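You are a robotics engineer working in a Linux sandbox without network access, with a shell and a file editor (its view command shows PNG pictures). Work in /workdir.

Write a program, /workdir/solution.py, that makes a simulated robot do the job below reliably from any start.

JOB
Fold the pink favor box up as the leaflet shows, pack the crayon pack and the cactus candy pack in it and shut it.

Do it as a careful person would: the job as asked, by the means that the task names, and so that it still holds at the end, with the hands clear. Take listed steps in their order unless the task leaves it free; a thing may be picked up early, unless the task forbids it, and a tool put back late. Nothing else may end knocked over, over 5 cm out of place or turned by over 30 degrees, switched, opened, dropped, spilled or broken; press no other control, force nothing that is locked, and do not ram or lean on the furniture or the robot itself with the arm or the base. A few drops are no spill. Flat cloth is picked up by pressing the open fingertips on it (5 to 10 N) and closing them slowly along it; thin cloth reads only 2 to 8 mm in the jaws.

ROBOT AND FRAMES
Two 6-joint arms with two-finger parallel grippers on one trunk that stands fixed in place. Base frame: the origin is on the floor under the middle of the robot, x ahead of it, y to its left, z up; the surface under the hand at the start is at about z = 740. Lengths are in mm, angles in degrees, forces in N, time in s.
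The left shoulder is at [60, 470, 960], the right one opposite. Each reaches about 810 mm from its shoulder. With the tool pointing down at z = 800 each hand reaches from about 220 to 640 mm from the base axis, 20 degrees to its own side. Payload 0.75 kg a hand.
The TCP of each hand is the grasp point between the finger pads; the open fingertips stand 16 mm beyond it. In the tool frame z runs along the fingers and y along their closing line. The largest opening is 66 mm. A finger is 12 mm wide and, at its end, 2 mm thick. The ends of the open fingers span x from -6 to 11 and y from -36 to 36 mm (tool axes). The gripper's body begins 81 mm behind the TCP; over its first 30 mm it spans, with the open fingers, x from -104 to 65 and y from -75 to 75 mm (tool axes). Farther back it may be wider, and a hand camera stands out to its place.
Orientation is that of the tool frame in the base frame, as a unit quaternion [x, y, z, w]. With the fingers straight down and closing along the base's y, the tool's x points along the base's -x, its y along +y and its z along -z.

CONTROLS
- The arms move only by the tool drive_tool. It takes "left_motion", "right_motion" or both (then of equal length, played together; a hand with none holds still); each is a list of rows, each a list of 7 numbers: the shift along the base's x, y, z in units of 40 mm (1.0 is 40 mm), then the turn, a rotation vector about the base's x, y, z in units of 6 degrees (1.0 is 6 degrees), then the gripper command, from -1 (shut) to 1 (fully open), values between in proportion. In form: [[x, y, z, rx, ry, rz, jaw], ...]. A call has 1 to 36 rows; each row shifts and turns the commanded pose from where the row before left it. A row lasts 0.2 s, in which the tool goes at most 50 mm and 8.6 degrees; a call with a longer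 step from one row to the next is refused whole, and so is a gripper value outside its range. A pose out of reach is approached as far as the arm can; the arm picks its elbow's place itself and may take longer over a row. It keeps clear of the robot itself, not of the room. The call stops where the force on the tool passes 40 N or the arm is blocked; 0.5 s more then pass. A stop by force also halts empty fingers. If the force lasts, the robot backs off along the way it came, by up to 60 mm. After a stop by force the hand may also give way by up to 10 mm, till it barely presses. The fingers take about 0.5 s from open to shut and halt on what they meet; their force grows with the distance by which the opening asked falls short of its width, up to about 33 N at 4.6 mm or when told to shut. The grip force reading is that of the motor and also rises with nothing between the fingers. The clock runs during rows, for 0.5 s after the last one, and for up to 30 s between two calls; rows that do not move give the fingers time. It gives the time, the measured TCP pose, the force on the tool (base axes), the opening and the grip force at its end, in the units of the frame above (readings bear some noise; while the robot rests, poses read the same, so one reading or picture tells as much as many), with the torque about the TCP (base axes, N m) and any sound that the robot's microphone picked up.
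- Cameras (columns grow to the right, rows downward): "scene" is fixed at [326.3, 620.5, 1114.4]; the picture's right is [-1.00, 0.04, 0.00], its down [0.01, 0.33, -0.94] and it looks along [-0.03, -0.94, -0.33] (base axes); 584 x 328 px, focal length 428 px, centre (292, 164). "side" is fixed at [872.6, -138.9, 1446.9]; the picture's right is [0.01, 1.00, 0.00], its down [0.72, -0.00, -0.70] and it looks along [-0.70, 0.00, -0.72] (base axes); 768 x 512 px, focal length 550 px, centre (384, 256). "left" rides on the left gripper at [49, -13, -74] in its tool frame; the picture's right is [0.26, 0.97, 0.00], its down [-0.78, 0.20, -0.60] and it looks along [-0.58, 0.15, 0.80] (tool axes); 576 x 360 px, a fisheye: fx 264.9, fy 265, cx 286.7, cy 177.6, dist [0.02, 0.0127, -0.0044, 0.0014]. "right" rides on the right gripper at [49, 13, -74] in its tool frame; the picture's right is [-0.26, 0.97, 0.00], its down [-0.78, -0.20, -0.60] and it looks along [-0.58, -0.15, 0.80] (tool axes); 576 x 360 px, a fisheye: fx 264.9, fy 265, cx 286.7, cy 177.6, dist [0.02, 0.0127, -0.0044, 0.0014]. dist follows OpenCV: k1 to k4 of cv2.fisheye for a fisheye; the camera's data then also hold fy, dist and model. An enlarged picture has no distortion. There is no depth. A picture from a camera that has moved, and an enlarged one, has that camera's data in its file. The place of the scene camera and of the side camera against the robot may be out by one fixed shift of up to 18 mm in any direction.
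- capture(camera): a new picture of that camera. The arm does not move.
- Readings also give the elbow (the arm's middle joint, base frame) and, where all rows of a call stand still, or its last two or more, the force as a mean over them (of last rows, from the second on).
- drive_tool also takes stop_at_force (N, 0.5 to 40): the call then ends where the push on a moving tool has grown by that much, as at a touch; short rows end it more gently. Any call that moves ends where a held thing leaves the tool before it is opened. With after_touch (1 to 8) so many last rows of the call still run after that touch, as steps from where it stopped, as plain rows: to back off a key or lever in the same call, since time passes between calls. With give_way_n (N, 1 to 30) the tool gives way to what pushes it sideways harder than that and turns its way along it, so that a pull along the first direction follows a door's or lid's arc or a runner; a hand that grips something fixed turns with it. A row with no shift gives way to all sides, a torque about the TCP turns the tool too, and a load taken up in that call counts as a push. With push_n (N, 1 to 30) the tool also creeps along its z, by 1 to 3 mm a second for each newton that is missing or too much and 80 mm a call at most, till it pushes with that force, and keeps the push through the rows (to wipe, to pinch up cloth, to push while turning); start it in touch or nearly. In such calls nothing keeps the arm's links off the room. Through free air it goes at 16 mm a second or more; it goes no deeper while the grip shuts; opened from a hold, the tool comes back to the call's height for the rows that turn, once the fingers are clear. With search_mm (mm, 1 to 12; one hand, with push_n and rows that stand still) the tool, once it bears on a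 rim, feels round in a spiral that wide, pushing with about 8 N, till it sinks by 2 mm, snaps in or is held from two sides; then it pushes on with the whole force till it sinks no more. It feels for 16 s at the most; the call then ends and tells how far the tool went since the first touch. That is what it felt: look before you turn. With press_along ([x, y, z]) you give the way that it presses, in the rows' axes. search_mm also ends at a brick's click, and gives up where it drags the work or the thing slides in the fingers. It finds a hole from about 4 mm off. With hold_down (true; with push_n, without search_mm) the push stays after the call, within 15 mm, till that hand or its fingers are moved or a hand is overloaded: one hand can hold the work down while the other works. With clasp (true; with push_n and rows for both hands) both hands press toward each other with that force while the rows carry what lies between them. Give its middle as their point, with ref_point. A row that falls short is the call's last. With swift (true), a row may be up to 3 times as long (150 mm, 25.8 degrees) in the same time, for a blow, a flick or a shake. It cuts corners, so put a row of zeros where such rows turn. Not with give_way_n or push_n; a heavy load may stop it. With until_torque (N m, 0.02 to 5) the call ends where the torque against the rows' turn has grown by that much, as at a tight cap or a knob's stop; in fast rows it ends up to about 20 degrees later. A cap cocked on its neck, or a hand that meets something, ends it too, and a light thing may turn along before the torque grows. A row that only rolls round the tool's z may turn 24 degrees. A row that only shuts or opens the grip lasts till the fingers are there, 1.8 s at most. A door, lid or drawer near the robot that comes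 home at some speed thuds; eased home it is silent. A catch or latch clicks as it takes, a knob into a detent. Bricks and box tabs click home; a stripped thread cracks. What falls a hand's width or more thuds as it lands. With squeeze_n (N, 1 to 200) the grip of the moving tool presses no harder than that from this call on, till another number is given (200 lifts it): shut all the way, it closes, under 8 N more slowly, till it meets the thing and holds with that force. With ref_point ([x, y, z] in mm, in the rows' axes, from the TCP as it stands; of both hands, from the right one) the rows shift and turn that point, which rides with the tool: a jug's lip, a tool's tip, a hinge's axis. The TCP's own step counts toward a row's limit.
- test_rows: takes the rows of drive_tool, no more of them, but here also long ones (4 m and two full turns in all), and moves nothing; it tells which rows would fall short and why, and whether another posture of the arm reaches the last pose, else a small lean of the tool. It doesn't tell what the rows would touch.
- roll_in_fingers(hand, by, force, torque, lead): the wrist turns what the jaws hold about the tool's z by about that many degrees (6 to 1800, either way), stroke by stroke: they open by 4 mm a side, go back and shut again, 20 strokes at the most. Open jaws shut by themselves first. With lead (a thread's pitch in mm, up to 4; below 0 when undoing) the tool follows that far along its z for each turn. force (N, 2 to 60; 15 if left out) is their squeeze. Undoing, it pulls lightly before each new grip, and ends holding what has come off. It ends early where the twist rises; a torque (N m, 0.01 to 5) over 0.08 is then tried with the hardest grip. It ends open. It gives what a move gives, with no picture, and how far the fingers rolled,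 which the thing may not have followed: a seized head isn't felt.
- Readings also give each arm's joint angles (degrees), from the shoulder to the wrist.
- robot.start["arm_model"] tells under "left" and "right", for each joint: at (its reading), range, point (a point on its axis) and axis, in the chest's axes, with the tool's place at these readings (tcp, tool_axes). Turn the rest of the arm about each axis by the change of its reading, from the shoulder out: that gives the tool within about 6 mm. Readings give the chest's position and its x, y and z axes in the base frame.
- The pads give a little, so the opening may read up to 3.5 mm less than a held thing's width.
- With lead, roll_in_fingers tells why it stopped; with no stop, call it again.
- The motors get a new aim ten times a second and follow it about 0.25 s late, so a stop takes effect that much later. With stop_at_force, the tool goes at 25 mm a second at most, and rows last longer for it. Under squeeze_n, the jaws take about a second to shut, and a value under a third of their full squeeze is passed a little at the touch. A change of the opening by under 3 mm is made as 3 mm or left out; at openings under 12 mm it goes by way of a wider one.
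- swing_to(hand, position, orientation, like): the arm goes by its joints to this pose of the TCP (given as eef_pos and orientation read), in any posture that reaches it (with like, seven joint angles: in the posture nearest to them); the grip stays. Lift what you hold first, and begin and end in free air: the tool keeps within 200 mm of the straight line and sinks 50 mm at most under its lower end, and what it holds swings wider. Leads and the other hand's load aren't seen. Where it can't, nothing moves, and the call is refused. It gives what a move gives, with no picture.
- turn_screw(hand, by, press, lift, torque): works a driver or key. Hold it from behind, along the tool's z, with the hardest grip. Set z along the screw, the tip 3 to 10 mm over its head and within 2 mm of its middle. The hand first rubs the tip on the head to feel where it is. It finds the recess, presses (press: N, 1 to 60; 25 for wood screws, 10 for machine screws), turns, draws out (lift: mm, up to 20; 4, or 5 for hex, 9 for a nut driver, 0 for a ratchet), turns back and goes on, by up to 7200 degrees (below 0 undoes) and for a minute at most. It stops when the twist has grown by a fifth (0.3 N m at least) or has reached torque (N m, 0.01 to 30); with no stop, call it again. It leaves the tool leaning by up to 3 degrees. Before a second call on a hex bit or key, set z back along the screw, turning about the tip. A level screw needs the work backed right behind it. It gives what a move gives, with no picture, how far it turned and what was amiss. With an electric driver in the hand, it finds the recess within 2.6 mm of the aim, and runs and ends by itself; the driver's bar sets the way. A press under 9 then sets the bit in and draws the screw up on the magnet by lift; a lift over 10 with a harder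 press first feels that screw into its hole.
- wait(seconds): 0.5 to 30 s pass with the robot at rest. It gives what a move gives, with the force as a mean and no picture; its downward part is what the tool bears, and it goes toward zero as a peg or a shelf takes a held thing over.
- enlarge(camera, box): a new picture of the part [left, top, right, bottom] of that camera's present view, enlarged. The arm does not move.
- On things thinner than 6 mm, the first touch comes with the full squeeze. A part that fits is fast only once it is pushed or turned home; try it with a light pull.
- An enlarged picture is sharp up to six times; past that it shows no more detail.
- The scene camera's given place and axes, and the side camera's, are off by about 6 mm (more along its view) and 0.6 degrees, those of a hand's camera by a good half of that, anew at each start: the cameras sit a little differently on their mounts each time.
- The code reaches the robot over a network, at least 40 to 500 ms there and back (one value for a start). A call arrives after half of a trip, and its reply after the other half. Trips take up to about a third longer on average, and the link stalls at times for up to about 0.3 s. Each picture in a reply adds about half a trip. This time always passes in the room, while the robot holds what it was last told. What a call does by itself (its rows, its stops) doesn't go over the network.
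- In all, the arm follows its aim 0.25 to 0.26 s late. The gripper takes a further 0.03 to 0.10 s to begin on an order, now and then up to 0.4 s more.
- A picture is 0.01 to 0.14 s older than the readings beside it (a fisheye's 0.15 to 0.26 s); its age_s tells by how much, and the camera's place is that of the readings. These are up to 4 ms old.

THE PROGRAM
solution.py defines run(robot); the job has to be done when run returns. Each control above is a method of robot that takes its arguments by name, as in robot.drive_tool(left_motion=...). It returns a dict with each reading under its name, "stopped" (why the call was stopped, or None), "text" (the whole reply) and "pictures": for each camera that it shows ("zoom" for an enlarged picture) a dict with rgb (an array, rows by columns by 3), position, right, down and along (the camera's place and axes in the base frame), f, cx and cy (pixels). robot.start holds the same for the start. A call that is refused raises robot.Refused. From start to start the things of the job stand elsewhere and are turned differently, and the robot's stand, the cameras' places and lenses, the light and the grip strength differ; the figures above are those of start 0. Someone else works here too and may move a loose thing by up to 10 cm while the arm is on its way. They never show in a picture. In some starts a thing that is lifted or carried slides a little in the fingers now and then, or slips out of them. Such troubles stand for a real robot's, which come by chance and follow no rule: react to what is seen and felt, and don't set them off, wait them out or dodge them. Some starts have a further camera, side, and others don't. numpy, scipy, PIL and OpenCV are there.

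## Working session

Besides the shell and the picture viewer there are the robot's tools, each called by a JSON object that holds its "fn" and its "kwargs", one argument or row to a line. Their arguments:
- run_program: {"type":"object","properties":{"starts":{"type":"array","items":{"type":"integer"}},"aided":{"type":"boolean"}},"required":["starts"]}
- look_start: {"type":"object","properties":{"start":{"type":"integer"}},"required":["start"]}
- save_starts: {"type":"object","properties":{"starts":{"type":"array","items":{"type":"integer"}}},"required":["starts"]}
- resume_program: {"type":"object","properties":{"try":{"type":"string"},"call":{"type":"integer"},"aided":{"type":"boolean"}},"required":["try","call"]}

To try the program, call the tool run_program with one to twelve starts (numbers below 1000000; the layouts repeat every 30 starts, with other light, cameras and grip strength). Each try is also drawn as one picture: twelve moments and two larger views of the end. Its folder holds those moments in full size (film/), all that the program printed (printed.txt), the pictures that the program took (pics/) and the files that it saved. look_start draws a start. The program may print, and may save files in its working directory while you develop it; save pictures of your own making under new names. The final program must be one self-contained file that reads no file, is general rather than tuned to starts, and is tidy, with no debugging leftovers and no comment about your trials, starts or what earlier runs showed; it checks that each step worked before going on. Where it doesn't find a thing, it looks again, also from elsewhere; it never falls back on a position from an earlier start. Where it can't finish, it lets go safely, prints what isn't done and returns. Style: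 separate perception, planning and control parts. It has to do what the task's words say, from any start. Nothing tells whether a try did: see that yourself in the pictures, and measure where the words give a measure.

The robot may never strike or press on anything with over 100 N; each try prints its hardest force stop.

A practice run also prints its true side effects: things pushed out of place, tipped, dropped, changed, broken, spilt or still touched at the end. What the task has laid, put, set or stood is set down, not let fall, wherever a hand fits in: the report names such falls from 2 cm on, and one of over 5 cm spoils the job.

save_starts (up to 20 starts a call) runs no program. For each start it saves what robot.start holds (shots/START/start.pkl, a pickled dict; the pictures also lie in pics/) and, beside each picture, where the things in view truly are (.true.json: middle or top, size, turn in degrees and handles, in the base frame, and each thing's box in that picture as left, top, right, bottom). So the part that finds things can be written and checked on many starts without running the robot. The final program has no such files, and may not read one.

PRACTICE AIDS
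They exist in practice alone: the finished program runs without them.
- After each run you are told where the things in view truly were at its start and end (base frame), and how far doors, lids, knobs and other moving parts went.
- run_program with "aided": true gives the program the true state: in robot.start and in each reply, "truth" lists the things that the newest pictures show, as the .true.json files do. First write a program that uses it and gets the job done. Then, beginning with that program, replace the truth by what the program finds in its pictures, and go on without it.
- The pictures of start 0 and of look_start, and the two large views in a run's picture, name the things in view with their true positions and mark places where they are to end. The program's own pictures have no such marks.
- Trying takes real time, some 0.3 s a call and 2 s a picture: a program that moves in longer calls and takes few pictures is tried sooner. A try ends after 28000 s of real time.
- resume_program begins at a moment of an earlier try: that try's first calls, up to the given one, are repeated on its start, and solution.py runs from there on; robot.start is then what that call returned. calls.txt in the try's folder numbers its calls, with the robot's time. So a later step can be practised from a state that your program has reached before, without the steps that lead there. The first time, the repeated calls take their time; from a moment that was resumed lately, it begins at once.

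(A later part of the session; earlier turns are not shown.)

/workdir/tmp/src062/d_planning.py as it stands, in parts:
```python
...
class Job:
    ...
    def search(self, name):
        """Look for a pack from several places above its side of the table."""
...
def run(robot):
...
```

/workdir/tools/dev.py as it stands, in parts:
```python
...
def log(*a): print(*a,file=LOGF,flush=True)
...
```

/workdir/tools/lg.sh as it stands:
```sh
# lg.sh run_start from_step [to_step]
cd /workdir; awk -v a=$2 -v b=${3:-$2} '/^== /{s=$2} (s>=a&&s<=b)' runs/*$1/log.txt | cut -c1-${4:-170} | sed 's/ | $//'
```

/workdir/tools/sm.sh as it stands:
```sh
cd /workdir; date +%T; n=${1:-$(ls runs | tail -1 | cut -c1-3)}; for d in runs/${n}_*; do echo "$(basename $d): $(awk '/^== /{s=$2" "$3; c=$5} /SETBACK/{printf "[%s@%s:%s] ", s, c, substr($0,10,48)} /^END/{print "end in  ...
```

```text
truly, at the start (base frame, mm): pink favor box middle [369.0, 68.0, 741.0], turned -102.0 degrees; crayon pack middle [511.0, 283.0, 749.0], turned 101.0 degrees; pink favor box inside top [373.0, 68.0, 743.0], turned -102.0 degrees; cactus candy pack middle [537.0, -167.0, 750.0], turned 69.0 degrees; pink favor box right wall top middle [339.0, -75.0, 741.0], turned to 0.0 degrees (shut 90.0, open 0.0); pink favor box right outer wall middle [345.0, -45.0, 741.0], turned to -0.0 degrees (shut 90.0, open 0.0); pink favor box right inner wall middle [333.0, -105.0, 741.0], turned to 0.0 degrees (shut 90.0, open 0.0); pink favor box right back ear middle [427.0, -56.0, 741.0], turned to 0.0 degrees (shut 90.0, open 0.0); pink favor box left wall top middle [399.0, 212.0, 741.0], turned to 0.0 degrees (shut 90.0, open 0.0); pink favor box left outer wall middle [392.0, 182.0, 741.0], turned to -0.0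 degrees (shut 90.0, open 0.0); pink favor box right front ear middle [265.0, -22.0, 741.0], turned to -0.0 degrees (shut 90.0, open 0.0); pink favor box left inner wall middle [405.0, 242.0, 741.0], turned to 0.0 degrees (shut 90.0, open 0.0); pink favor box left front ear middle [310.0, 193.0, 741.0], turned to -0.0 degrees (shut 90.0, open 0.0); pink favor box left back ear middle [472.0, 159.0, 741.0], turned to 0.0 degrees (shut 90.0, open 0.0); pink favor box back wall middle [451.0, 51.0, 741.0], turned to -0.0 degrees (shut 90.0, open 0.0); pink favor box right lid wing middle [513.0, -61.0, 741.0], turned to 0.0 degrees (shut 90.0, open 0.0)
truly, at the end (base frame, mm): pink favor box middle [289.0, -6.0, 741.0], turned -132.0 degrees; crayon pack middle [502.0, 387.0, 749.0], turned 29.0 degrees; pink favor box inside top [292.0, -9.0, 743.0], turned -132.0 degrees; cactus candy pack middle [499.0, -389.0, 750.0], turned -31.0 degrees; pink favor box front wall middle [243.0, 35.0, 768.0], turned to 78.4 degrees (shut 90.0, open 0.0); pink favor box left front ear middle [318.0, 81.0, 772.0], turned to 92.1 degrees (shut 90.0, open 0.0); pink favor box right lid wing middle [323.0, -168.0, 821.0], turned to 11.6 degrees (shut 90.0, open 0.0); pink favor box back wall middle [345.0, -58.0, 761.0], turned to 43.9 degrees (shut 90.0, open 0.0); pink favor box left outer wall middle [367.0, 80.0, 742.0], turned to 0.1 degrees (shut 90.0, open 0.0); pink favor box right front ear middle [205.0, -43.0, 772.0], turned to 92.3 degrees (shut 90.0, open 0.0); pink favor box left back ear middle [389.0, 17.0, 778.0], turned to 90.9 degrees (shut 90.0, open 0.0); pink favor box right back ear middle [279.0, -104.0, 777.0], turned to 103.3 degrees (shut 90.0, open 0.0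); pink favor box right inner wall middle [170.0, -138.0, 742.0], turned to 0.0 degrees (shut 90.0, open 0.0); pink favor box right wall top middle [190.0, -115.0, 742.0], turned to 0.1 degrees (shut 90.0, open 0.0); pink favor box left wall top middle [387.0, 102.0, 742.0], turned to 0.0 degrees (shut 90.0, open 0.0); pink favor box right outer wall middle [211.0, -92.0, 742.0], turned to 0.1 degrees (shut 90.0, open 0.0)
truly, parts that move: pink favor box right wall top turns from 90 (shut) to 0 (open) degrees: 0 at the start, 0 to 0.2 on the way, 0.1 at the end; pink favor box right outer wall turns from 90 (shut) to 0 (open) degrees: -0 at the start, -0 to 5.9 on the way, 0.1 at the end; pink favor box right inner wall turns from 90 (shut) to 0 (open) degrees: 0 at the start, -0.1 to 0 on the way, 0 at the end; pink favor box right back ear turns from 90 (shut) to 0 (open) degrees: 0 at the start, 0 to 172 on the way, 103.3 at the end; pink favor box left wall top turns from 90 (shut) to 0 (open) degrees: 0 at the start, 0 to 0.1 on the way, 0 at the end; pink favor box left outer wall turns from 90 (shut) to 0 (open) degrees: -0 at the start, -0 to 2.6 on the way, 0.1 at the end; pink favor box right front ear turns from 90 (shut) to 0 (open) degrees: -0 at the start, -36.9 to 172 on the way, 92.3 at the end; pink favor box left inner wall turns from 90 (shut) to 0 (open) degrees: 0 at the start, 0 to 0 on the way, -0 at the end
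8 close_left_side stopped in row 8 (left hand): the force on the tool passed i
8 close_left_side a pose was out of reach
8 close_left_side a pose was out of reach
8 close_left_side a pose was out of reach

start 9: the program ran to its end; ended at 618 s after 317 calls; force stops 0; side effects: none; picture: runs/062_start9/film.png
truly, at the start (base frame, mm): pink favor box middle [350.0, -109.0, 741.0], turned -88.0 degrees; crayon pack middle [504.0, 360.0, 749.0], turned 153.0 degrees; pink favor box inside top [354.0, -109.0, 743.0], turned -88.0 degrees; cactus candy pack middle [386.0, -477.0, 750.0], turned 114.0 degrees; pink favor box left wall top middle [346.0, 38.0, 741.0], turned to 0.0 degrees (shut 90.0, open 0.0); pink favor box left outer wall middle [347.0, 7.0, 741.0], turned to -0.0 degrees (shut 90.0, open 0.0); pink favor box left inner wall middle [345.0, 68.0, 741.0], turned to 0.0 degrees (shut 90.0, open 0.0); pink favor box left back ear middle [429.0, 3.0, 741.0], turned to 0.0 degrees (shut 90.0, open 0.0); pink favor box left front ear middle [264.0, -2.0, 741.0], turned to -0.0 degrees (shut 90.0, open 0.0); pink favor box right wall top middle [355.0, -256.0, 741.0], turned to 0.0 degrees (shut 90.0, open 0.0); pink favor box right outer wall middle [354.0, -225.0, 741.0], turned to -0.0 degrees (shut 90.0, open 0.0); pink favor box right inner wall middle [356.0, -286.0, 741.0], turned to 0.0 degrees (shut 90.0, open 0.0); pink favor box right front ear middle [271.0, -221.0, 741.0], turned to -0.0 degrees (shut 90.0, open 0.0); pink favor box back wall middle [434.0, -106.0, 741.0], turned to -0.0 degrees (shut 90.0, open 0.0); pink favor box left lid wing middle [515.0, -7.0, 741.0], turned to 0.0 degrees (shut 90.0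, open 0.0); pink favor box front wall middle [267.0, -112.0, 741.0], turned to 0.0 degrees (shut 90.0, open 0.0)
truly, at the end (base frame, mm): pink favor box middle [384.0, -9.0, 741.0], turned -78.0 degrees; pink favor box inside top [387.0, -8.0, 743.0], turned -78.0 degrees; cactus candy pack middle [391.0, -36.0, 753.0], turned -169.0 degrees; pink favor box right wall top middle [401.0, -93.0, 796.0], turned to 93.5 degrees (shut 90.0, open 0.0); pink favor box left wall top middle [366.0, 74.0, 796.0], turned to 92.1 degrees (shut 90.0, open 0.0); pink favor box right front ear middle [370.0, -99.0, 768.0], turned to 89.5 degrees (shut 90.0, open 0.0); pink favor box right outer wall middle [402.0, -96.0, 769.0], turned to 89.5 degrees (shut 90.0, open 0.0); pink favor box left outer wall middle [365.0, 77.0, 769.0], turned to 89.5 degrees (shut 90.0, open 0.0); pink favor box left back ear middle [396.0, 80.0, 767.0], turned to 89.5 degrees (shut 90.0, open 0.0); pink favor box right inner wall middle [400.0, -89.0, 769.0], turned to 85.8 degrees (shut 90.0, open 0.0); pink favor box left inner wall middle [367.0, 70.0, 769.0], turned to 87.1 degrees (shut 90.0, open 0.0); pink favor box right lid wing middle [399.0, -80.0, 775.0], turned to 102.9 degrees (shut 90.0, open 0.0); pink favor box left lid wing middle [369.0, 62.0, 775.0], turned to 103.3 degrees (shut 90.0, open 0.0); pink favor box left front ear middle [334.0, 67.0, 768.0], turned to 89.5 degrees (shut 90.0, open 0.0); pink favor box right back ear middle [432.0, -86.0, 767.0], turned to 89.5 degrees (shut 90.0, open 0.0); pink favor box lid middle [384.0, -9.0, 794.0], turned to 91.2 degrees (shut 90.0, open 0.0)
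truly, parts that move: pink favor box left wall top turns from 90 (shut) to 0 (open) degrees: 0 at the start, 0 to 98.1 on the way, 92.1 at the end; pink favor box left outer wall turns from 90 (shut) to 0 (open) degrees: -0 at the start, -0 to 90.7 on the way, 89.5 at the end; pink favor box left inner wall turns from 90 (shut) to 0 (open) degrees: 0 at the start, 0 to 110.6 on the way, 87.1 at the end; pink favor box left back ear turns from 90 (shut) to 0 (open) degrees: 0 at the start, 0 to 172 on the way, 89.5 at the end; pink favor box left front ear turns from 90 (shut) to 0 (open) degrees: -0 at the start, -31.3 to 172 on the way, 89.5 at the end; pink favor box right wall top turns from 90 (shut) to 0 (open) degrees: 0 at the start, 0 to 98.6 on the way, 93.5 at the end; pink favor box right outer wall turns from 90 (shut) to 0 (open) degrees: -0 at the start, -0 to 90.7 on the way, 89.5 at the end; pink favor box right inner wall turns from 90 (shut) to 0 (open) degrees: 0 at the start, 0 to 110.6 on the way, 85.8 at the end

start 11: the program ran to its end; ended at 580 s after 309 calls; force stops 0; side effects: none; picture: runs/062_start11/film.png
truly, at the start (base frame, mm): pink favor box middle [290.0, -46.0, 741.0], turned -67.0 degrees; crayon pack middle [391.0, 306.0, 749.0], turned -129.0 degrees; pink favor box inside top [293.0, -45.0, 743.0], turned -67.0 degrees; cactus candy pack middle [458.0, -387.0, 750.0], turned 70.0 degrees; pink favor box left back ear middle [322.0, 87.0, 741.0], turned to 0.0 degrees (shut 90.0, open 0.0); pink favor box left lid wing middle [405.0, 109.0, 741.0], turned to 0.0 degrees (shut 90.0, open 0.0); pink favor box right inner wall middle [360.0, -209.0, 741.0], turned to 0.0 degrees (shut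 90.0, open 0.0); pink favor box left outer wall middle [244.0, 60.0, 741.0], turned to -0.0 degrees (shut 90.0, open 0.0); pink favor box back wall middle [367.0, -13.0, 741.0], turned to -0.0 degrees (shut 90.0, open 0.0); pink favor box left wall top middle [232.0, 89.0, 741.0], turned to 0.0 degrees (shut 90.0, open 0.0); pink favor box right wall top middle [348.0, -181.0, 741.0], turned to 0.0 degrees (shut 90.0, open 0.0); pink favor box lid middle [443.0, 19.0, 741.0], turned to -0.0 degrees (shut 90.0, open 0.0); pink favor box left inner wall middle [220.0, 117.0, 741.0], turned to 0.0 degrees (shut 90.0, open 0.0); pink favor box right outer wall middle [335.0, -153.0, 741.0], turned to -0.0 degrees (shut 90.0, open 0.0); pink favor box right back ear middle [409.0, -114.0, 741.0], turned to 0.0 degrees (shut 90.0, open 0.0); pink favor box tuck flap middle [515.0, 51.0, 741.0], turned to -0.0 degrees (shut 90.0, open 0.0)
truly, at the end (base frame, mm): pink favor box middle [396.0, 2.0, 741.0], turned -78.0 degrees; crayon pack middle [390.0, 33.0, 752.0], turned -168.0 degrees; pink favor box inside top [400.0, 3.0, 743.0], turned -78.0 degrees; cactus candy pack middle [401.0, -28.0, 753.0], turned -169.0 degrees; pink favor box right wall top middle [413.0, -81.0, 797.0], turned to 88.6 degrees (shut 90.0, open 0.0); pink favor box left wall top middle [379.0, 86.0, 796.0], turned to 92.1 degrees (shut 90.0, open 0.0); pink favor box right front ear middle [382.0, -87.0, 768.0], turned to 89.5 degrees (shut 90.0, open 0.0); pink favor box right outer wall middle [414.0, -84.0, 769.0], turned to 89.5 degrees (shut 90.0, open 0.0); pink favor box left outer wall middle [378.0, 89.0, 769.0], turned to 89.5 degrees (shut 90.0, open 0.0); pink favor box left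 back ear middle [410.0, 92.0, 767.0], turned to 89.5 degrees (shut 90.0, open 0.0); pink favor box right inner wall middle [412.0, -77.0, 770.0], turned to 90.6 degrees (shut 90.0, open 0.0); pink favor box left inner wall middle [380.0, 82.0, 769.0], turned to 87.2 degrees (shut 90.0, open 0.0); pink favor box right lid wing middle [411.0, -69.0, 775.0], turned to 103.0 degrees (shut 90.0, open 0.0); pink favor box left lid wing middle [382.0, 73.0, 775.0], turned to 103.3 degrees (shut 90.0, open 0.0); pink favor box left front ear middle [348.0, 79.0, 768.0], turned to 89.5 degrees (shut 90.0, open 0.0); pink favor box right back ear middle [444.0, -75.0, 767.0], turned to 89.5 degrees (shut 90.0, open 0.0)
truly, parts that move: pink favor box left back ear turns from 90 (shut) to 0 (open) degrees: 0 at the start, 0 to 172 on the way, 89.5 at the end; pink favor box left lid wing turns from 90 (shut) to 0 (open) degrees: 0 at the start, 0 to 172 on the way, 103.3 at the end; pink favor box right inner wall turns from 90 (shut) to 0 (open) degrees: 0 at the start, 0 to 109.3 on the way, 90.6 at the end; pink favor box left outer wall turns from 90 (shut) to 0 (open) degrees: -0 at the start, -0 to 90.6 on the way, 89.5 at the end; pink favor box back wall turns from 90 (shut) to 0 (open) degrees: -0 at the start, -0 to 95.2 on the way, 91.2 at the end; pink favor box left wall top turns from 90 (shut) to 0 (open) degrees: 0 at the start, 0 to 97.9 on the way, 92.1 at the end; pink favor box right wall top turns from 90 (shut) to 0 (open) degrees: 0 at the start, 0 to 98.6 on the way, 88.6 at the end; pink favor box lid turns from 90 (shut) to 0 (open) degrees: -0 at the start, -1.4 to 91.2 on the way, 91.2 at the end

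start 12: the program ran to its end; ended at 587 s after 321 calls; force stops 0; side effects: none; picture: runs/062_start12/film.png
truly, at the start (base frame, mm): pink favor box middle [289.0, -124.0, 741.0], turned -95.0 degrees; crayon pack middle [339.0, 176.0, 749.0], turned 153.0 degrees; pink favor box inside top [293.0, -125.0, 743.0], turned -95.0 degrees; cactus candy pack middle [393.0, -337.0, 750.0], turned -49.0 degrees; pink favor box left outer wall middle [298.0, -9.0, 741.0], turned to -0.0 degrees (shut 90.0, open 0.0); pink favor box left wall top middle [300.0, 22.0, 741.0], turned to 0.0 degrees (shut 90.0, open 0.0); pink favor box left inner wall middle [303.0, 52.0, 741.0], turned to 0.0 degrees (shut 90.0, open 0.0); pink favor box left front ear middle [215.0, -8.0, 741.0], turned to -0.0 degrees (shut 90.0, open 0.0); pink favor box left back ear middle [380.0, -22.0, 741.0], turned to 0.0 degrees (shut 90.0, open 0.0); pink favor box front wall middle [205.0, -118.0, 741.0], turned to 0.0 degrees (shut 90.0, open 0.0); pink favor box back wall middle [373.0, -131.0, 741.0], turned to -0.0 degrees (shut 90.0, open 0.0); pink favor box left lid wing middle [464.0, -41.0, 741.0], turned to 0.0 degrees (shut 90.0, open 0.0); pink favor box lid middle [455.0, -138.0, 741.0], turned to -0.0 degrees (shut 90.0, open 0.0); pink favor box right outer wall middle [279.0, -240.0, 741.0], turned to -0.0 degrees (shut 90.0, open 0.0); pink favor box right front ear middle [198.0, -227.0, 741.0], turned to -0.0 degrees (shut 90.0, open 0.0); pink favor box right back ear middle [362.0, -240.0, 741.0], turned to 0.0 degrees (shut 90.0, open 0.0)
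truly, at the end (base frame, mm): pink favor box middle [395.0, 6.0, 741.0], turned -77.0 degrees; crayon pack middle [387.0, 41.0, 752.0], turned -168.0 degrees; cactus candy pack middle [402.0, -24.0, 753.0], turned 11.0 degrees; pink favor box right wall top middle [414.0, -77.0, 796.0], turned to 93.5 degrees (shut 90.0, open 0.0); pink favor box left wall top middle [377.0, 89.0, 796.0], turned to 90.6 degrees (shut 90.0, open 0.0); pink favor box right front ear middle [382.0, -84.0, 768.0], turned to 89.5 degrees (shut 90.0, open 0.0); pink favor box right outer wall middle [414.0, -81.0, 769.0], turned to 89.5 degrees (shut 90.0, open 0.0); pink favor box right inner wall middle [413.0, -74.0, 769.0], turned to 85.7 degrees (shut 90.0, open 0.0); pink favor box left outer wall middle [376.0, 92.0, 769.0], turned to 89.5 degrees (shut 90.0, open 0.0); pink favor box right lid wing middle [411.0, -65.0, 775.0], turned to 102.9 degrees (shut 90.0, open 0.0); pink favor box left inner wall middle [377.0, 85.0, 769.0], turned to 88.6 degrees (shut 90.0, open 0.0); pink favor box left lid wing middle [379.0, 76.0, 775.0], turned to 103.3 degrees (shut 90.0, open 0.0); pink favor box right back ear middle [444.0, -71.0, 767.0], turned to 89.5 degrees (shut 90.0, open 0.0); pink favor box left front ear middle [345.0, 82.0, 768.0], turned to 89.5 degrees (shut 90.0, open 0.0); pink favor box lid middle [396.0, 6.0, 794.0], turned to 91.2 degrees (shut 90.0, open 0.0); pink favor box front wall middle [340.0, -7.0, 769.0], turned to 89.2 degrees (shut 90.0, open 0.0)
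truly, parts that move: pink favor box left outer wall turns from 90 (shut) to 0 (open) degrees: -0 at the start, -0 to 90.6 on the way, 89.5 at the end; pink favor box left wall top turns from 90 (shut) to 0 (open) degrees: 0 at the start, 0 to 98 on the way, 90.6 at the end; pink favor box left inner wall turns from 90 (shut) to 0 (open) degrees: 0 at the start, 0 to 110 on the way, 88.6 at the end; pink favor box left front ear turns from 90 (shut) to 0 (open) degrees: -0 at the start, -27.9 to 172 on the way, 89.5 at the end; pink favor box left back ear turns from 90 (shut) to 0 (open) degrees: 0 at the start, 0 to 172 on the way, 89.5 at the end; pink favor box front wall turns from 90 (shut) to 0 (open) degrees: 0 at the start, 0 to 146.9 on the way, 89.2 at the end; pink favor box back wall turns from 90 (shut) to 0 (open) degrees: -0 at the start, -0 to 95.6 on the way, 91.2 at the end; pink favor box left lid wing turns from 90 (shut) to 0 (open) degrees: 0 at the start, 0 to 172 on the way, 103.3 at the end

start 14: the program ran to its end; ended at 623 s after 333 calls; force stops 0; side effects: none; picture: runs/062_start14/film.png
truly, at the start (base frame, mm): pink favor box middle [350.0, -52.0, 741.0], turned -129.0 degrees; crayon pack middle [540.0, 237.0, 749.0], turned 146.0 degrees; pink favor box inside top [353.0, -55.0, 743.0], turned -129.0 degrees; cactus candy pack middle [335.0, -287.0, 750.0], turned 41.0 degrees; pink favor box right back ear middle [346.0, -189.0, 741.0], turned to 0.0 degrees (shut 90.0, open 0.0); pink favor box right lid wing middle [420.0, -233.0, 741.0], turned to 0.0 degrees (shut 90.0, open 0.0); pink favor box back wall middle [416.0, -105.0, 741.0], turned to -0.0 degrees (shut 90.0, open 0.0);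 pink favor box right outer wall middle [277.0, -142.0, 741.0], turned to -0.0 degrees (shut 90.0, open 0.0); pink favor box right wall top middle [258.0, -167.0, 741.0], turned to 0.0 degrees (shut 90.0, open 0.0); pink favor box lid middle [480.0, -157.0, 741.0], turned to -0.0 degrees (shut 90.0, open 0.0); pink favor box right inner wall middle [239.0, -190.0, 741.0], turned to 0.0 degrees (shut 90.0, open 0.0); pink favor box front wall middle [285.0, 0.0, 741.0], turned to 0.0 degrees (shut 90.0, open 0.0); pink favor box tuck flap middle [541.0, -206.0, 741.0], turned to -0.0 degrees (shut 90.0, open 0.0); pink favor box left front ear middle [355.0, 85.0, 741.0], turned to -0.0 degrees (shut 90.0, open 0.0); pink favor box right front ear middle [217.0, -86.0, 741.0], turned to -0.0 degrees (shut 90.0, open 0.0); pink favor box left lid wing middle [542.0, -82.0, 741.0], turned to 0.0 degrees (shut 90.0, open 0.0)
truly, at the end (base frame, mm): pink favor box middle [384.0, 2.0, 741.0], turned -81.0 degrees; crayon pack middle [381.0, 35.0, 752.0], turned -171.0 degrees; pink favor box inside top [388.0, 2.0, 743.0], turned -81.0 degrees; cactus candy pack middle [389.0, -27.0, 753.0], turned 8.0 degrees; pink favor box right wall top middle [398.0, -82.0, 796.0], turned to 93.4 degrees (shut 90.0, open 0.0); pink favor box left wall top middle [370.0, 86.0, 796.0], turned to 91.5 degrees (shut 90.0, open 0.0); pink favor box right front ear middle [366.0, -87.0, 768.0], turned to 89.5 degrees (shut 90.0, open 0.0); pink favor box right outer wall middle [398.0, -86.0, 769.0], turned to 89.5 degrees (shut 90.0, open 0.0); pink favor box right inner wall middle [397.0, -79.0, 769.0], turned to 85.8 degrees (shut 90.0, open 0.0); pink favor box right lid wing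 middle [396.0, -70.0, 775.0], turned to 102.9 degrees (shut 90.0, open 0.0); pink favor box left outer wall middle [369.0, 89.0, 769.0], turned to 89.5 degrees (shut 90.0, open 0.0); pink favor box left back ear middle [401.0, 91.0, 767.0], turned to 89.5 degrees (shut 90.0, open 0.0); pink favor box right back ear middle [428.0, -77.0, 767.0], turned to 89.5 degrees (shut 90.0, open 0.0); pink favor box left inner wall middle [370.0, 82.0, 769.0], turned to 87.8 degrees (shut 90.0, open 0.0); pink favor box left lid wing middle [372.0, 73.0, 775.0], turned to 103.3 degrees (shut 90.0, open 0.0); pink favor box left front ear middle [338.0, 80.0, 768.0], turned to 89.5 degrees (shut 90.0, open 0.0)
truly, parts that move: pink favor box right back ear turns from 90 (shut) to 0 (open) degrees: 0 at the start, 0 to 172 on the way, 89.5 at the end; pink favor box right lid wing turns from 90 (shut) to 0 (open) degrees: 0 at the start, 0 to 172 on the way, 102.9 at the end; pink favor box back wall turns from 90 (shut) to 0 (open) degrees: -0 at the start, -0 to 92.4 on the way, 91.2 at the end; pink favor box right outer wall turns from 90 (shut) to 0 (open) degrees: -0 at the start, -0 to 90.9 on the way, 89.5 at the end; pink favor box right wall top turns from 90 (shut) to 0 (open) degrees: 0 at the start, 0 to 98.6 on the way, 93.4 at the end; pink favor box lid turns from 90 (shut) to 0 (open) degrees: -0 at the start, -1.4 to 91.2 on the way, 91.2 at the end; pink favor box right inner wall turns from 90 (shut) to 0 (open) degrees: 0 at the start, 0 to 110 on the way, 85.8 at the end; pink favor box front wall turns from 90 (shut) to 0 (open) degrees: 0 at the start, 0 to 148.9 on the way, 89.2 at the end
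```

```bash
cd /workdir; bash tools/sm.sh
```

```text
21:07:59
062_start11: end in 15 shut_lid t=579 real=794
062_start12: end in 15 shut_lid t=586 real=803
062_start14: end in 15 shut_lid t=622 real=818
062_start2: [1 make_room@22: the candy pack is not in the fingers] end in 15 shut_lid t=593 real=804
062_start4: end in 15 shut_lid t=664 real=883
062_start5: [3 pry_wing@51: the wing lies flat] end in 15 shut_lid t=602 real=811
062_start6: [7 fold_ears@151: stopped in row 17 (right hand): the force on th] [15 shut_lid@336: the wing was not caught] [15 shut_lid@346: the wing was not caught] [15 shut_lid@356: the wing was not caught] end in 15 shut_lid t=674 real=880
062_start7: end in 15 shut_lid t=565 real=792
062_start8: [8 close_left_side@176: stopped in row 8 (left hand): the force on the ] [8 close_left_side@189: a pose was out of reach] [8 close_left_side@211: a pose was out of reach] [8 close_left_side@226: a pose was out of reach] end in 8 close_left_side t=484 real=550
062_start9: end in 15 shut_lid t=617 real=833
```

```bash
cd /workdir; rm -rf tmp/src062; cp -r src tmp/src062; bash tools/lg.sh 062_start6 5 7 135 | sed -n '16,54p'; echo; bash tools/lg.sh 062_start6 14 15 135 | head -16; echo; bash tools/lg.sh 062_start8 8 8 135 | head -18
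```

```text
#111 fold_front+17 r 29,42,8 e1,-2,2
#112 fold_front+18 l -56,24,32 e-10,-2,-4 | F=51 box=374,4,0
#113 fold_front+19 l -9,26,32 e-5,-1,4 | F=138 lfe=-6 rfe=-6 box=377,4,-1
#114 fold_front+22 l -7,26,29 e-5,-1,6 F-13,14,14 | F=143 lfe=-17 rfe=-17
#115 fold_front+22 l -5,25,28 e-4,-2,9 F-14,15,18 | F=144 lfe=-21 rfe=-21
#116 fold_front+22 l -2,25,25 e-3,-2,11 F-13,15,19 | F=149 lfe=-36 rfe=-36
#117 fold_front+23 l 0,25,21 e-1,-2,6 | F=157 lfe=-66 rfe=-66
#118 fold_front+24 l -54,58,83 e-1,1,-1 | F=93 lfe=-35 rfe=-35
#119 fold_front+26 l -60,128,96 e0,0,1 r -10,151,90 e0,1,0 | box=378,2,-2
  LOOK122 1755/0.87 d -10,-2,0 1,-1,0 box -2,-5,0 F=94~1(93) lfe=-5~2(-35) rfe=-34~1(-35)
== 6 fold_ears call 122 t=211 real=249
#123 fold_ears+13 l -18,189,115 e-1,0,0 r -5,194,112 e-2,3,-3
#124 fold_ears+14 l -70,129,84 e0,1,1 r -9,43,90 e1,1,0
  LOOK127 1261/0.83 d 0,0,0 0,1,0 box -2,-5,0 lfe=-5~2(-35)
#129 fold_ears+14 l -71,127,83 e-1,-1,0 r -9,44,89 e2,2,0
#130 hold_floor+2 r -21,14,11 e1,2,1 | F=88
#131 hold_floor+3 r -22,11,3 e0,-1,-1 | box=376,1,-2
#132 fold_ears+18 l -50,71,16 e-1,17,-7 F-13,26,7 | F=86 lfe=-140 box=379,-6,-2
#133 fold_ears+20 l -53,68,13 e-7,14,-10 F-13,21,4 w17.4 | F=84 box=385,-11,-5
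#134 fold_ears+21 l -32,127,88 e-2,2,-2 | F=86 lfe=-79
#135 fold_ears+24 l 78,130,37 e-4,1,-1
  LOOK138 711/0.96 d -18,16,-1 -8,-12,1 box -1,-5,0 F=93~1(86) lfe=91~12(-79)
#140 fold_ears+24 l 82,128,39 e-1,-2,1
  LOOK143 651/0.90 d 0,0,0 0,0,0 box -1,-4,0 lfe=91~12(-79)
#145 fold_ears+24 l 77,132,31 e-6,2,-6
#146 fold_ears+25 l 68,29,44 e-1,2,1 | B=26 lbe=172
#147 fold_ears+26 l 18,92,99 e-3,-1,-1 | B=33 lbe=91
#148 fold_ears+29 l -29,190,115 e-1,2,0 r -8,151,101 e2,1,1 | box=382,-9,-6
  LOOK151 1805/0.95 d 1,-3,0 4,2,0 box -1,-4,0 F=88~1(86) B=33~1(33) lfe=91~12(-79) lbe=91~12(91)
== 7 fold_ears call 151 t=260 real=313
#152 fold_ears+13 l -34,192,113 e-4,4,-2 r 9,189,116 e0,-1,1
#153 fold_ears+14 l -11,44,89 e-1,2,-1 r -80,129,80 e0,1,-1
  LOOK156 1422/0.92 d 1,3,-1 1,0,-1 box -1,-5,0 lfe=91~12(-79) lbe=90~12(91)
#157 fold_ears+14 l -10,42,90 e0,0,0 r -80,127,80 e0,-1,-1
#158 hold_floor+2 l -22,12,12 e0,0,2
#159 hold_floor+3 l -22,13,2 e0,1,-3
  !! {'stopped': 'stopped in row 17 (right hand): the force on the tool passed its limit at 40 N (the readings are from after the stop)
#160 fold_ears+18 r -34,125,10 e0,0,0 w52.8 | F=84 B=36 rfe=5 box=396,22,10
  SETBACK stopped in row 17 (right hand): the force on the tool passed its limit at 40 N (the readin

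== 14 fold_right_wing call 327 t=582 real=768
#328 fold_right_+2 l 53,170,118 e-3,0,-2 r 38,184,122 e-2,-1,-3
  LOOK331 1059/0.86 d -2,0,-1 -1,0,0 box -1,-4,-1 lfe=90~3(-79)
#332 fold_right_+2 l 57,169,120 e1,-1,0 r 40,185,125 e0,0,0
#333 fold_right_+4 l 58,48,116 e2,0,0 w1.7 r 80,170,120 e0,0,0 | B=90 box=385,17,4 cra=386,49,752,-175,0 cac=388,-12,753,3,0
#334 pinch_wing+5 r 81,112,116 e1,0,0
#335 pinch_wing+6 r 50,51,115 e0,1,-1 w33.6 | rw=139 box=387,17,4 cra=388,48,752,-175,0 cac=390,-13,753,3,0
#336 pinch_wing+8 r 56,51,115 e2,1,-1 w6.7 | rw=172 box=385,18,3 cra=386,49,752,-176,0 cac=387,-12,753,2,0
== 15 shut_lid call 336 t=601 real=794
#337 shut_lid+13 l 55,149,115 e-2,-1,-1
#338 pinch_wing+5 l 81,113,121 e0,1,-1
#339 pinch_wing+6 l 70,70,123 e20,20,-5 F-6,27,4 | lw=25 box=386,4,10 cra=381,33,753,-169,0 cac=390,-27,753,8,0
#340 pinch_wing+8 l 71,66,124 e17,16,-4 F-6,21,4 | lw=31 box=396,8,3 cra=394,38,753,-176,0 cac=395,-23,753,2,0
  SETBACK the wing was not caught
#342 back_off+9 l -1,192,115 e-1,1,0 | lw=20 box=382,21,2 cra=378,50,752,-175,0 cac=381,-10,753,1,0
#343 back_off+9 r -21,189,117 e-1,0,2 | rw=104 box=388,18,2 cra=384,47,752,-176,0 cac=386,-14,753,0,0

== 8 close_left_side call 176 t=340 real=385
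#177 close_left_+6 r 99,154,57 e-3,0,2
  LOOK180 900/0.99 d 0,1,0 0,-2,1 box -4,0,1 rfe=92~12(93) rbe=89~11(92)
#181 close_left_+6 r 103,152,54 e1,-1,-1
#182 close_left_+7 r 30,86,43 e7,1,3 | B=88
  !! {'stopped': 'stopped in row 8 (left hand): the force on the tool passed its limit at 40 N (the readings are from after the stop); 
#183 close_left_+10 r 49,62,35 e0,0,0 w4.9 | B=91 rbe=172 box=380,-3,-5
  SETBACK stopped in row 8 (left hand): the force on the tool passed its limit at 40 N (the readings
#185 back_off+9 l -18,188,123 e2,-1,8 | F=78 L=-1
#186 back_off+9 r 2,191,124 e1,0,9 | B=47 rbe=103 rw=9 box=310,-39,-31
  LOOK189 1812/0.98 d -40,37,0 130,-90,0 box -4,0,0 F=80~1(78) B=47~0(47) lfe=93~2(92) lbe=93~3(91) rfe=87~70(92) rbe=104~1(103) rw=9~1
== 8 close_left_side call 189 t=372 real=431
#190 close_left_+4 l -10,40,93 e0,-2,3
  LOOK193 1451/0.98 d 0,2,0 0,-1,0 box -4,-1,0 rfe=93~65(92)
#194 close_left_+4 l -10,41,90 e0,-1,0
#195 hold_floor+2 l -20,11,13 e2,-1,3
#196 hold_floor+3 l -22,14,1 e0,2,-3
#197 hold_floor+3 l -22,14,1 e0,2,0
```

```bash
cd /workdir; cat > tools/st.py <<'E'
# st.py run... : per-move statistics of force, miss and box motion
import sys,glob,re,collections,numpy as np
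S=collections.defaultdict(lambda:dict(F=[],e=[],b=[]))
for n in sys.argv[1:]:
  for f in glob.glob(f'/workdir/runs/{n}_*/log.txt'):
    box=None;bad=False
    for l in open(f):
        if l.startswith('== '): st=l.split()[1]
        if 'SETBACK' in l and int(st)>3 and 'pack' not in l: break
        m=re.search(r'box=([-\d,]+)',l);d=0
        if m:
            b=np.array(eval(m[1]));d=0 if box is None else max(np.abs((b-box)*(1,1,2)));box=b
        if l[0]=='#':
            k=st+' '+l.split()[1];S[k]['b'].append(d)
            S[k]['F'].append(max([np.linalg.norm(eval(x)) for x in re.findall(r' F(-?\d+,[-\d,]+)',l)] or [0]))
            S[k]['e'].append(max([np.linalg.norm(eval(x)) for x in re.findall(r' e(-?\d+,[-\d,]+)',l)] or [0]))
for q,lim in (('F',29),('e',15),('b',13)):
    print(q,'; '.join(f"{k}: {np.median(v[q]):.0f}/{','.join('%.0f'%x for x in sorted(v[q])[-2:])}" for k,v in S.items() if max(v[q])>lim and not(q=='b' and 'slide' in k)))
E
python3 tools/st.py 062; bash tools/lg.sh 062_start6 13 13 150 | tail -4; bash tools/lg.sh 062_start5 3 3 130 | head -12; grep -h -A1 "pry_wing+1[45]" runs/06[12]*/log.txt | grep -o "rw=[0-9~()]*" | tr '\n' ' '
```

```text
F 3 pry_wing+12: 29/30,31; 4 crease_wall+8: 25/31,33; 5 fold_front+22: 23/29,32; 6 fold_ears+18: 0/0,30
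e 3 pry_wing+13: 15/20,20; 4 crease_wall+6: 3/10,18; 6 fold_ears+18: 3/4,18; 6 fold_ears+20: 5/6,19
b 4 crease_wall+10: 18/19,19; 4 crease_wall+12: 17/18,18; 7 fold_ears+18: 0/0,32
#322 pack+10 r 5,29,13 e2,0,4 w49.3 | cac=385,-7,753,2,0
#323 pack+11 r -10,28,99 e0,-1,-1 | box=381,20,4 cra=383,51,752,-175,0 cac=385,-10,753,3,0
  LOOK326 1405/0.91 d 3,4,0 2,-3,-1 box -2,-4,-1 lfe=90~3(-79)
#327 pack+14 r -22,189,117 e-1,0,2
== 3 pry_wing call 51 t=82 real=93
#52 pry_wing+6 l 177,60,45 e-1,0,0 r 178,99,50 e0,3,0
  LOOK55 1770/0.98 d -2,-2,-1 0,0,3 box 1,-2,-1
#57 pry_wing+6 l 176,60,42 e-2,0,-2 r 179,96,51 e1,0,0
#59 pry_wing+8 l 179,61,10 e1,1,-1 r 177,97,14 e-1,1,-2
#60 pry_wing+9 r 176,96,6 e-2,0,0
#61 pry_wing+10 l 179,61,8 e1,0,2
#62 pry_wing+12 l 183,53,8 e5,11,2 F-11,16,21 r 179,96,6 e1,6,0 F-15,14,8 | box=317,-2,4
#63 pry_wing+13 r 177,71,42 e-1,1,-6 | box=320,-5,5
#64 pry_wing+14 l 172,45,47 e-5,2,-8 r 167,127,82 e-1,1,-6 | box=319,-9,5
  LOOK67 1919/0.98 d -3,9,0 -8,-10,0 box 0,-3,0 rw=0~1(0)
  SETBACK the wing lies flat
rw=21 rw=21~1(21) rw=17 rw=17~1(17) rw=18 rw=18~1(18) rw=20 rw=20~1(20) rw=26 rw=26~1(26) rw=22 rw=22~1(22) rw=17 rw=16~1(17) rw=11~1(11) rw=16 rw=16~1(16) rw=24 rw=25~1(24) rw=19 rw=18~1(19) rw=0~1(0) rw=11~1(11) rw=17 rw=16~1(17) rw=16 rw=16~1(16) rw=12~1(12) rw=18 rw=18~1(18) 
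```

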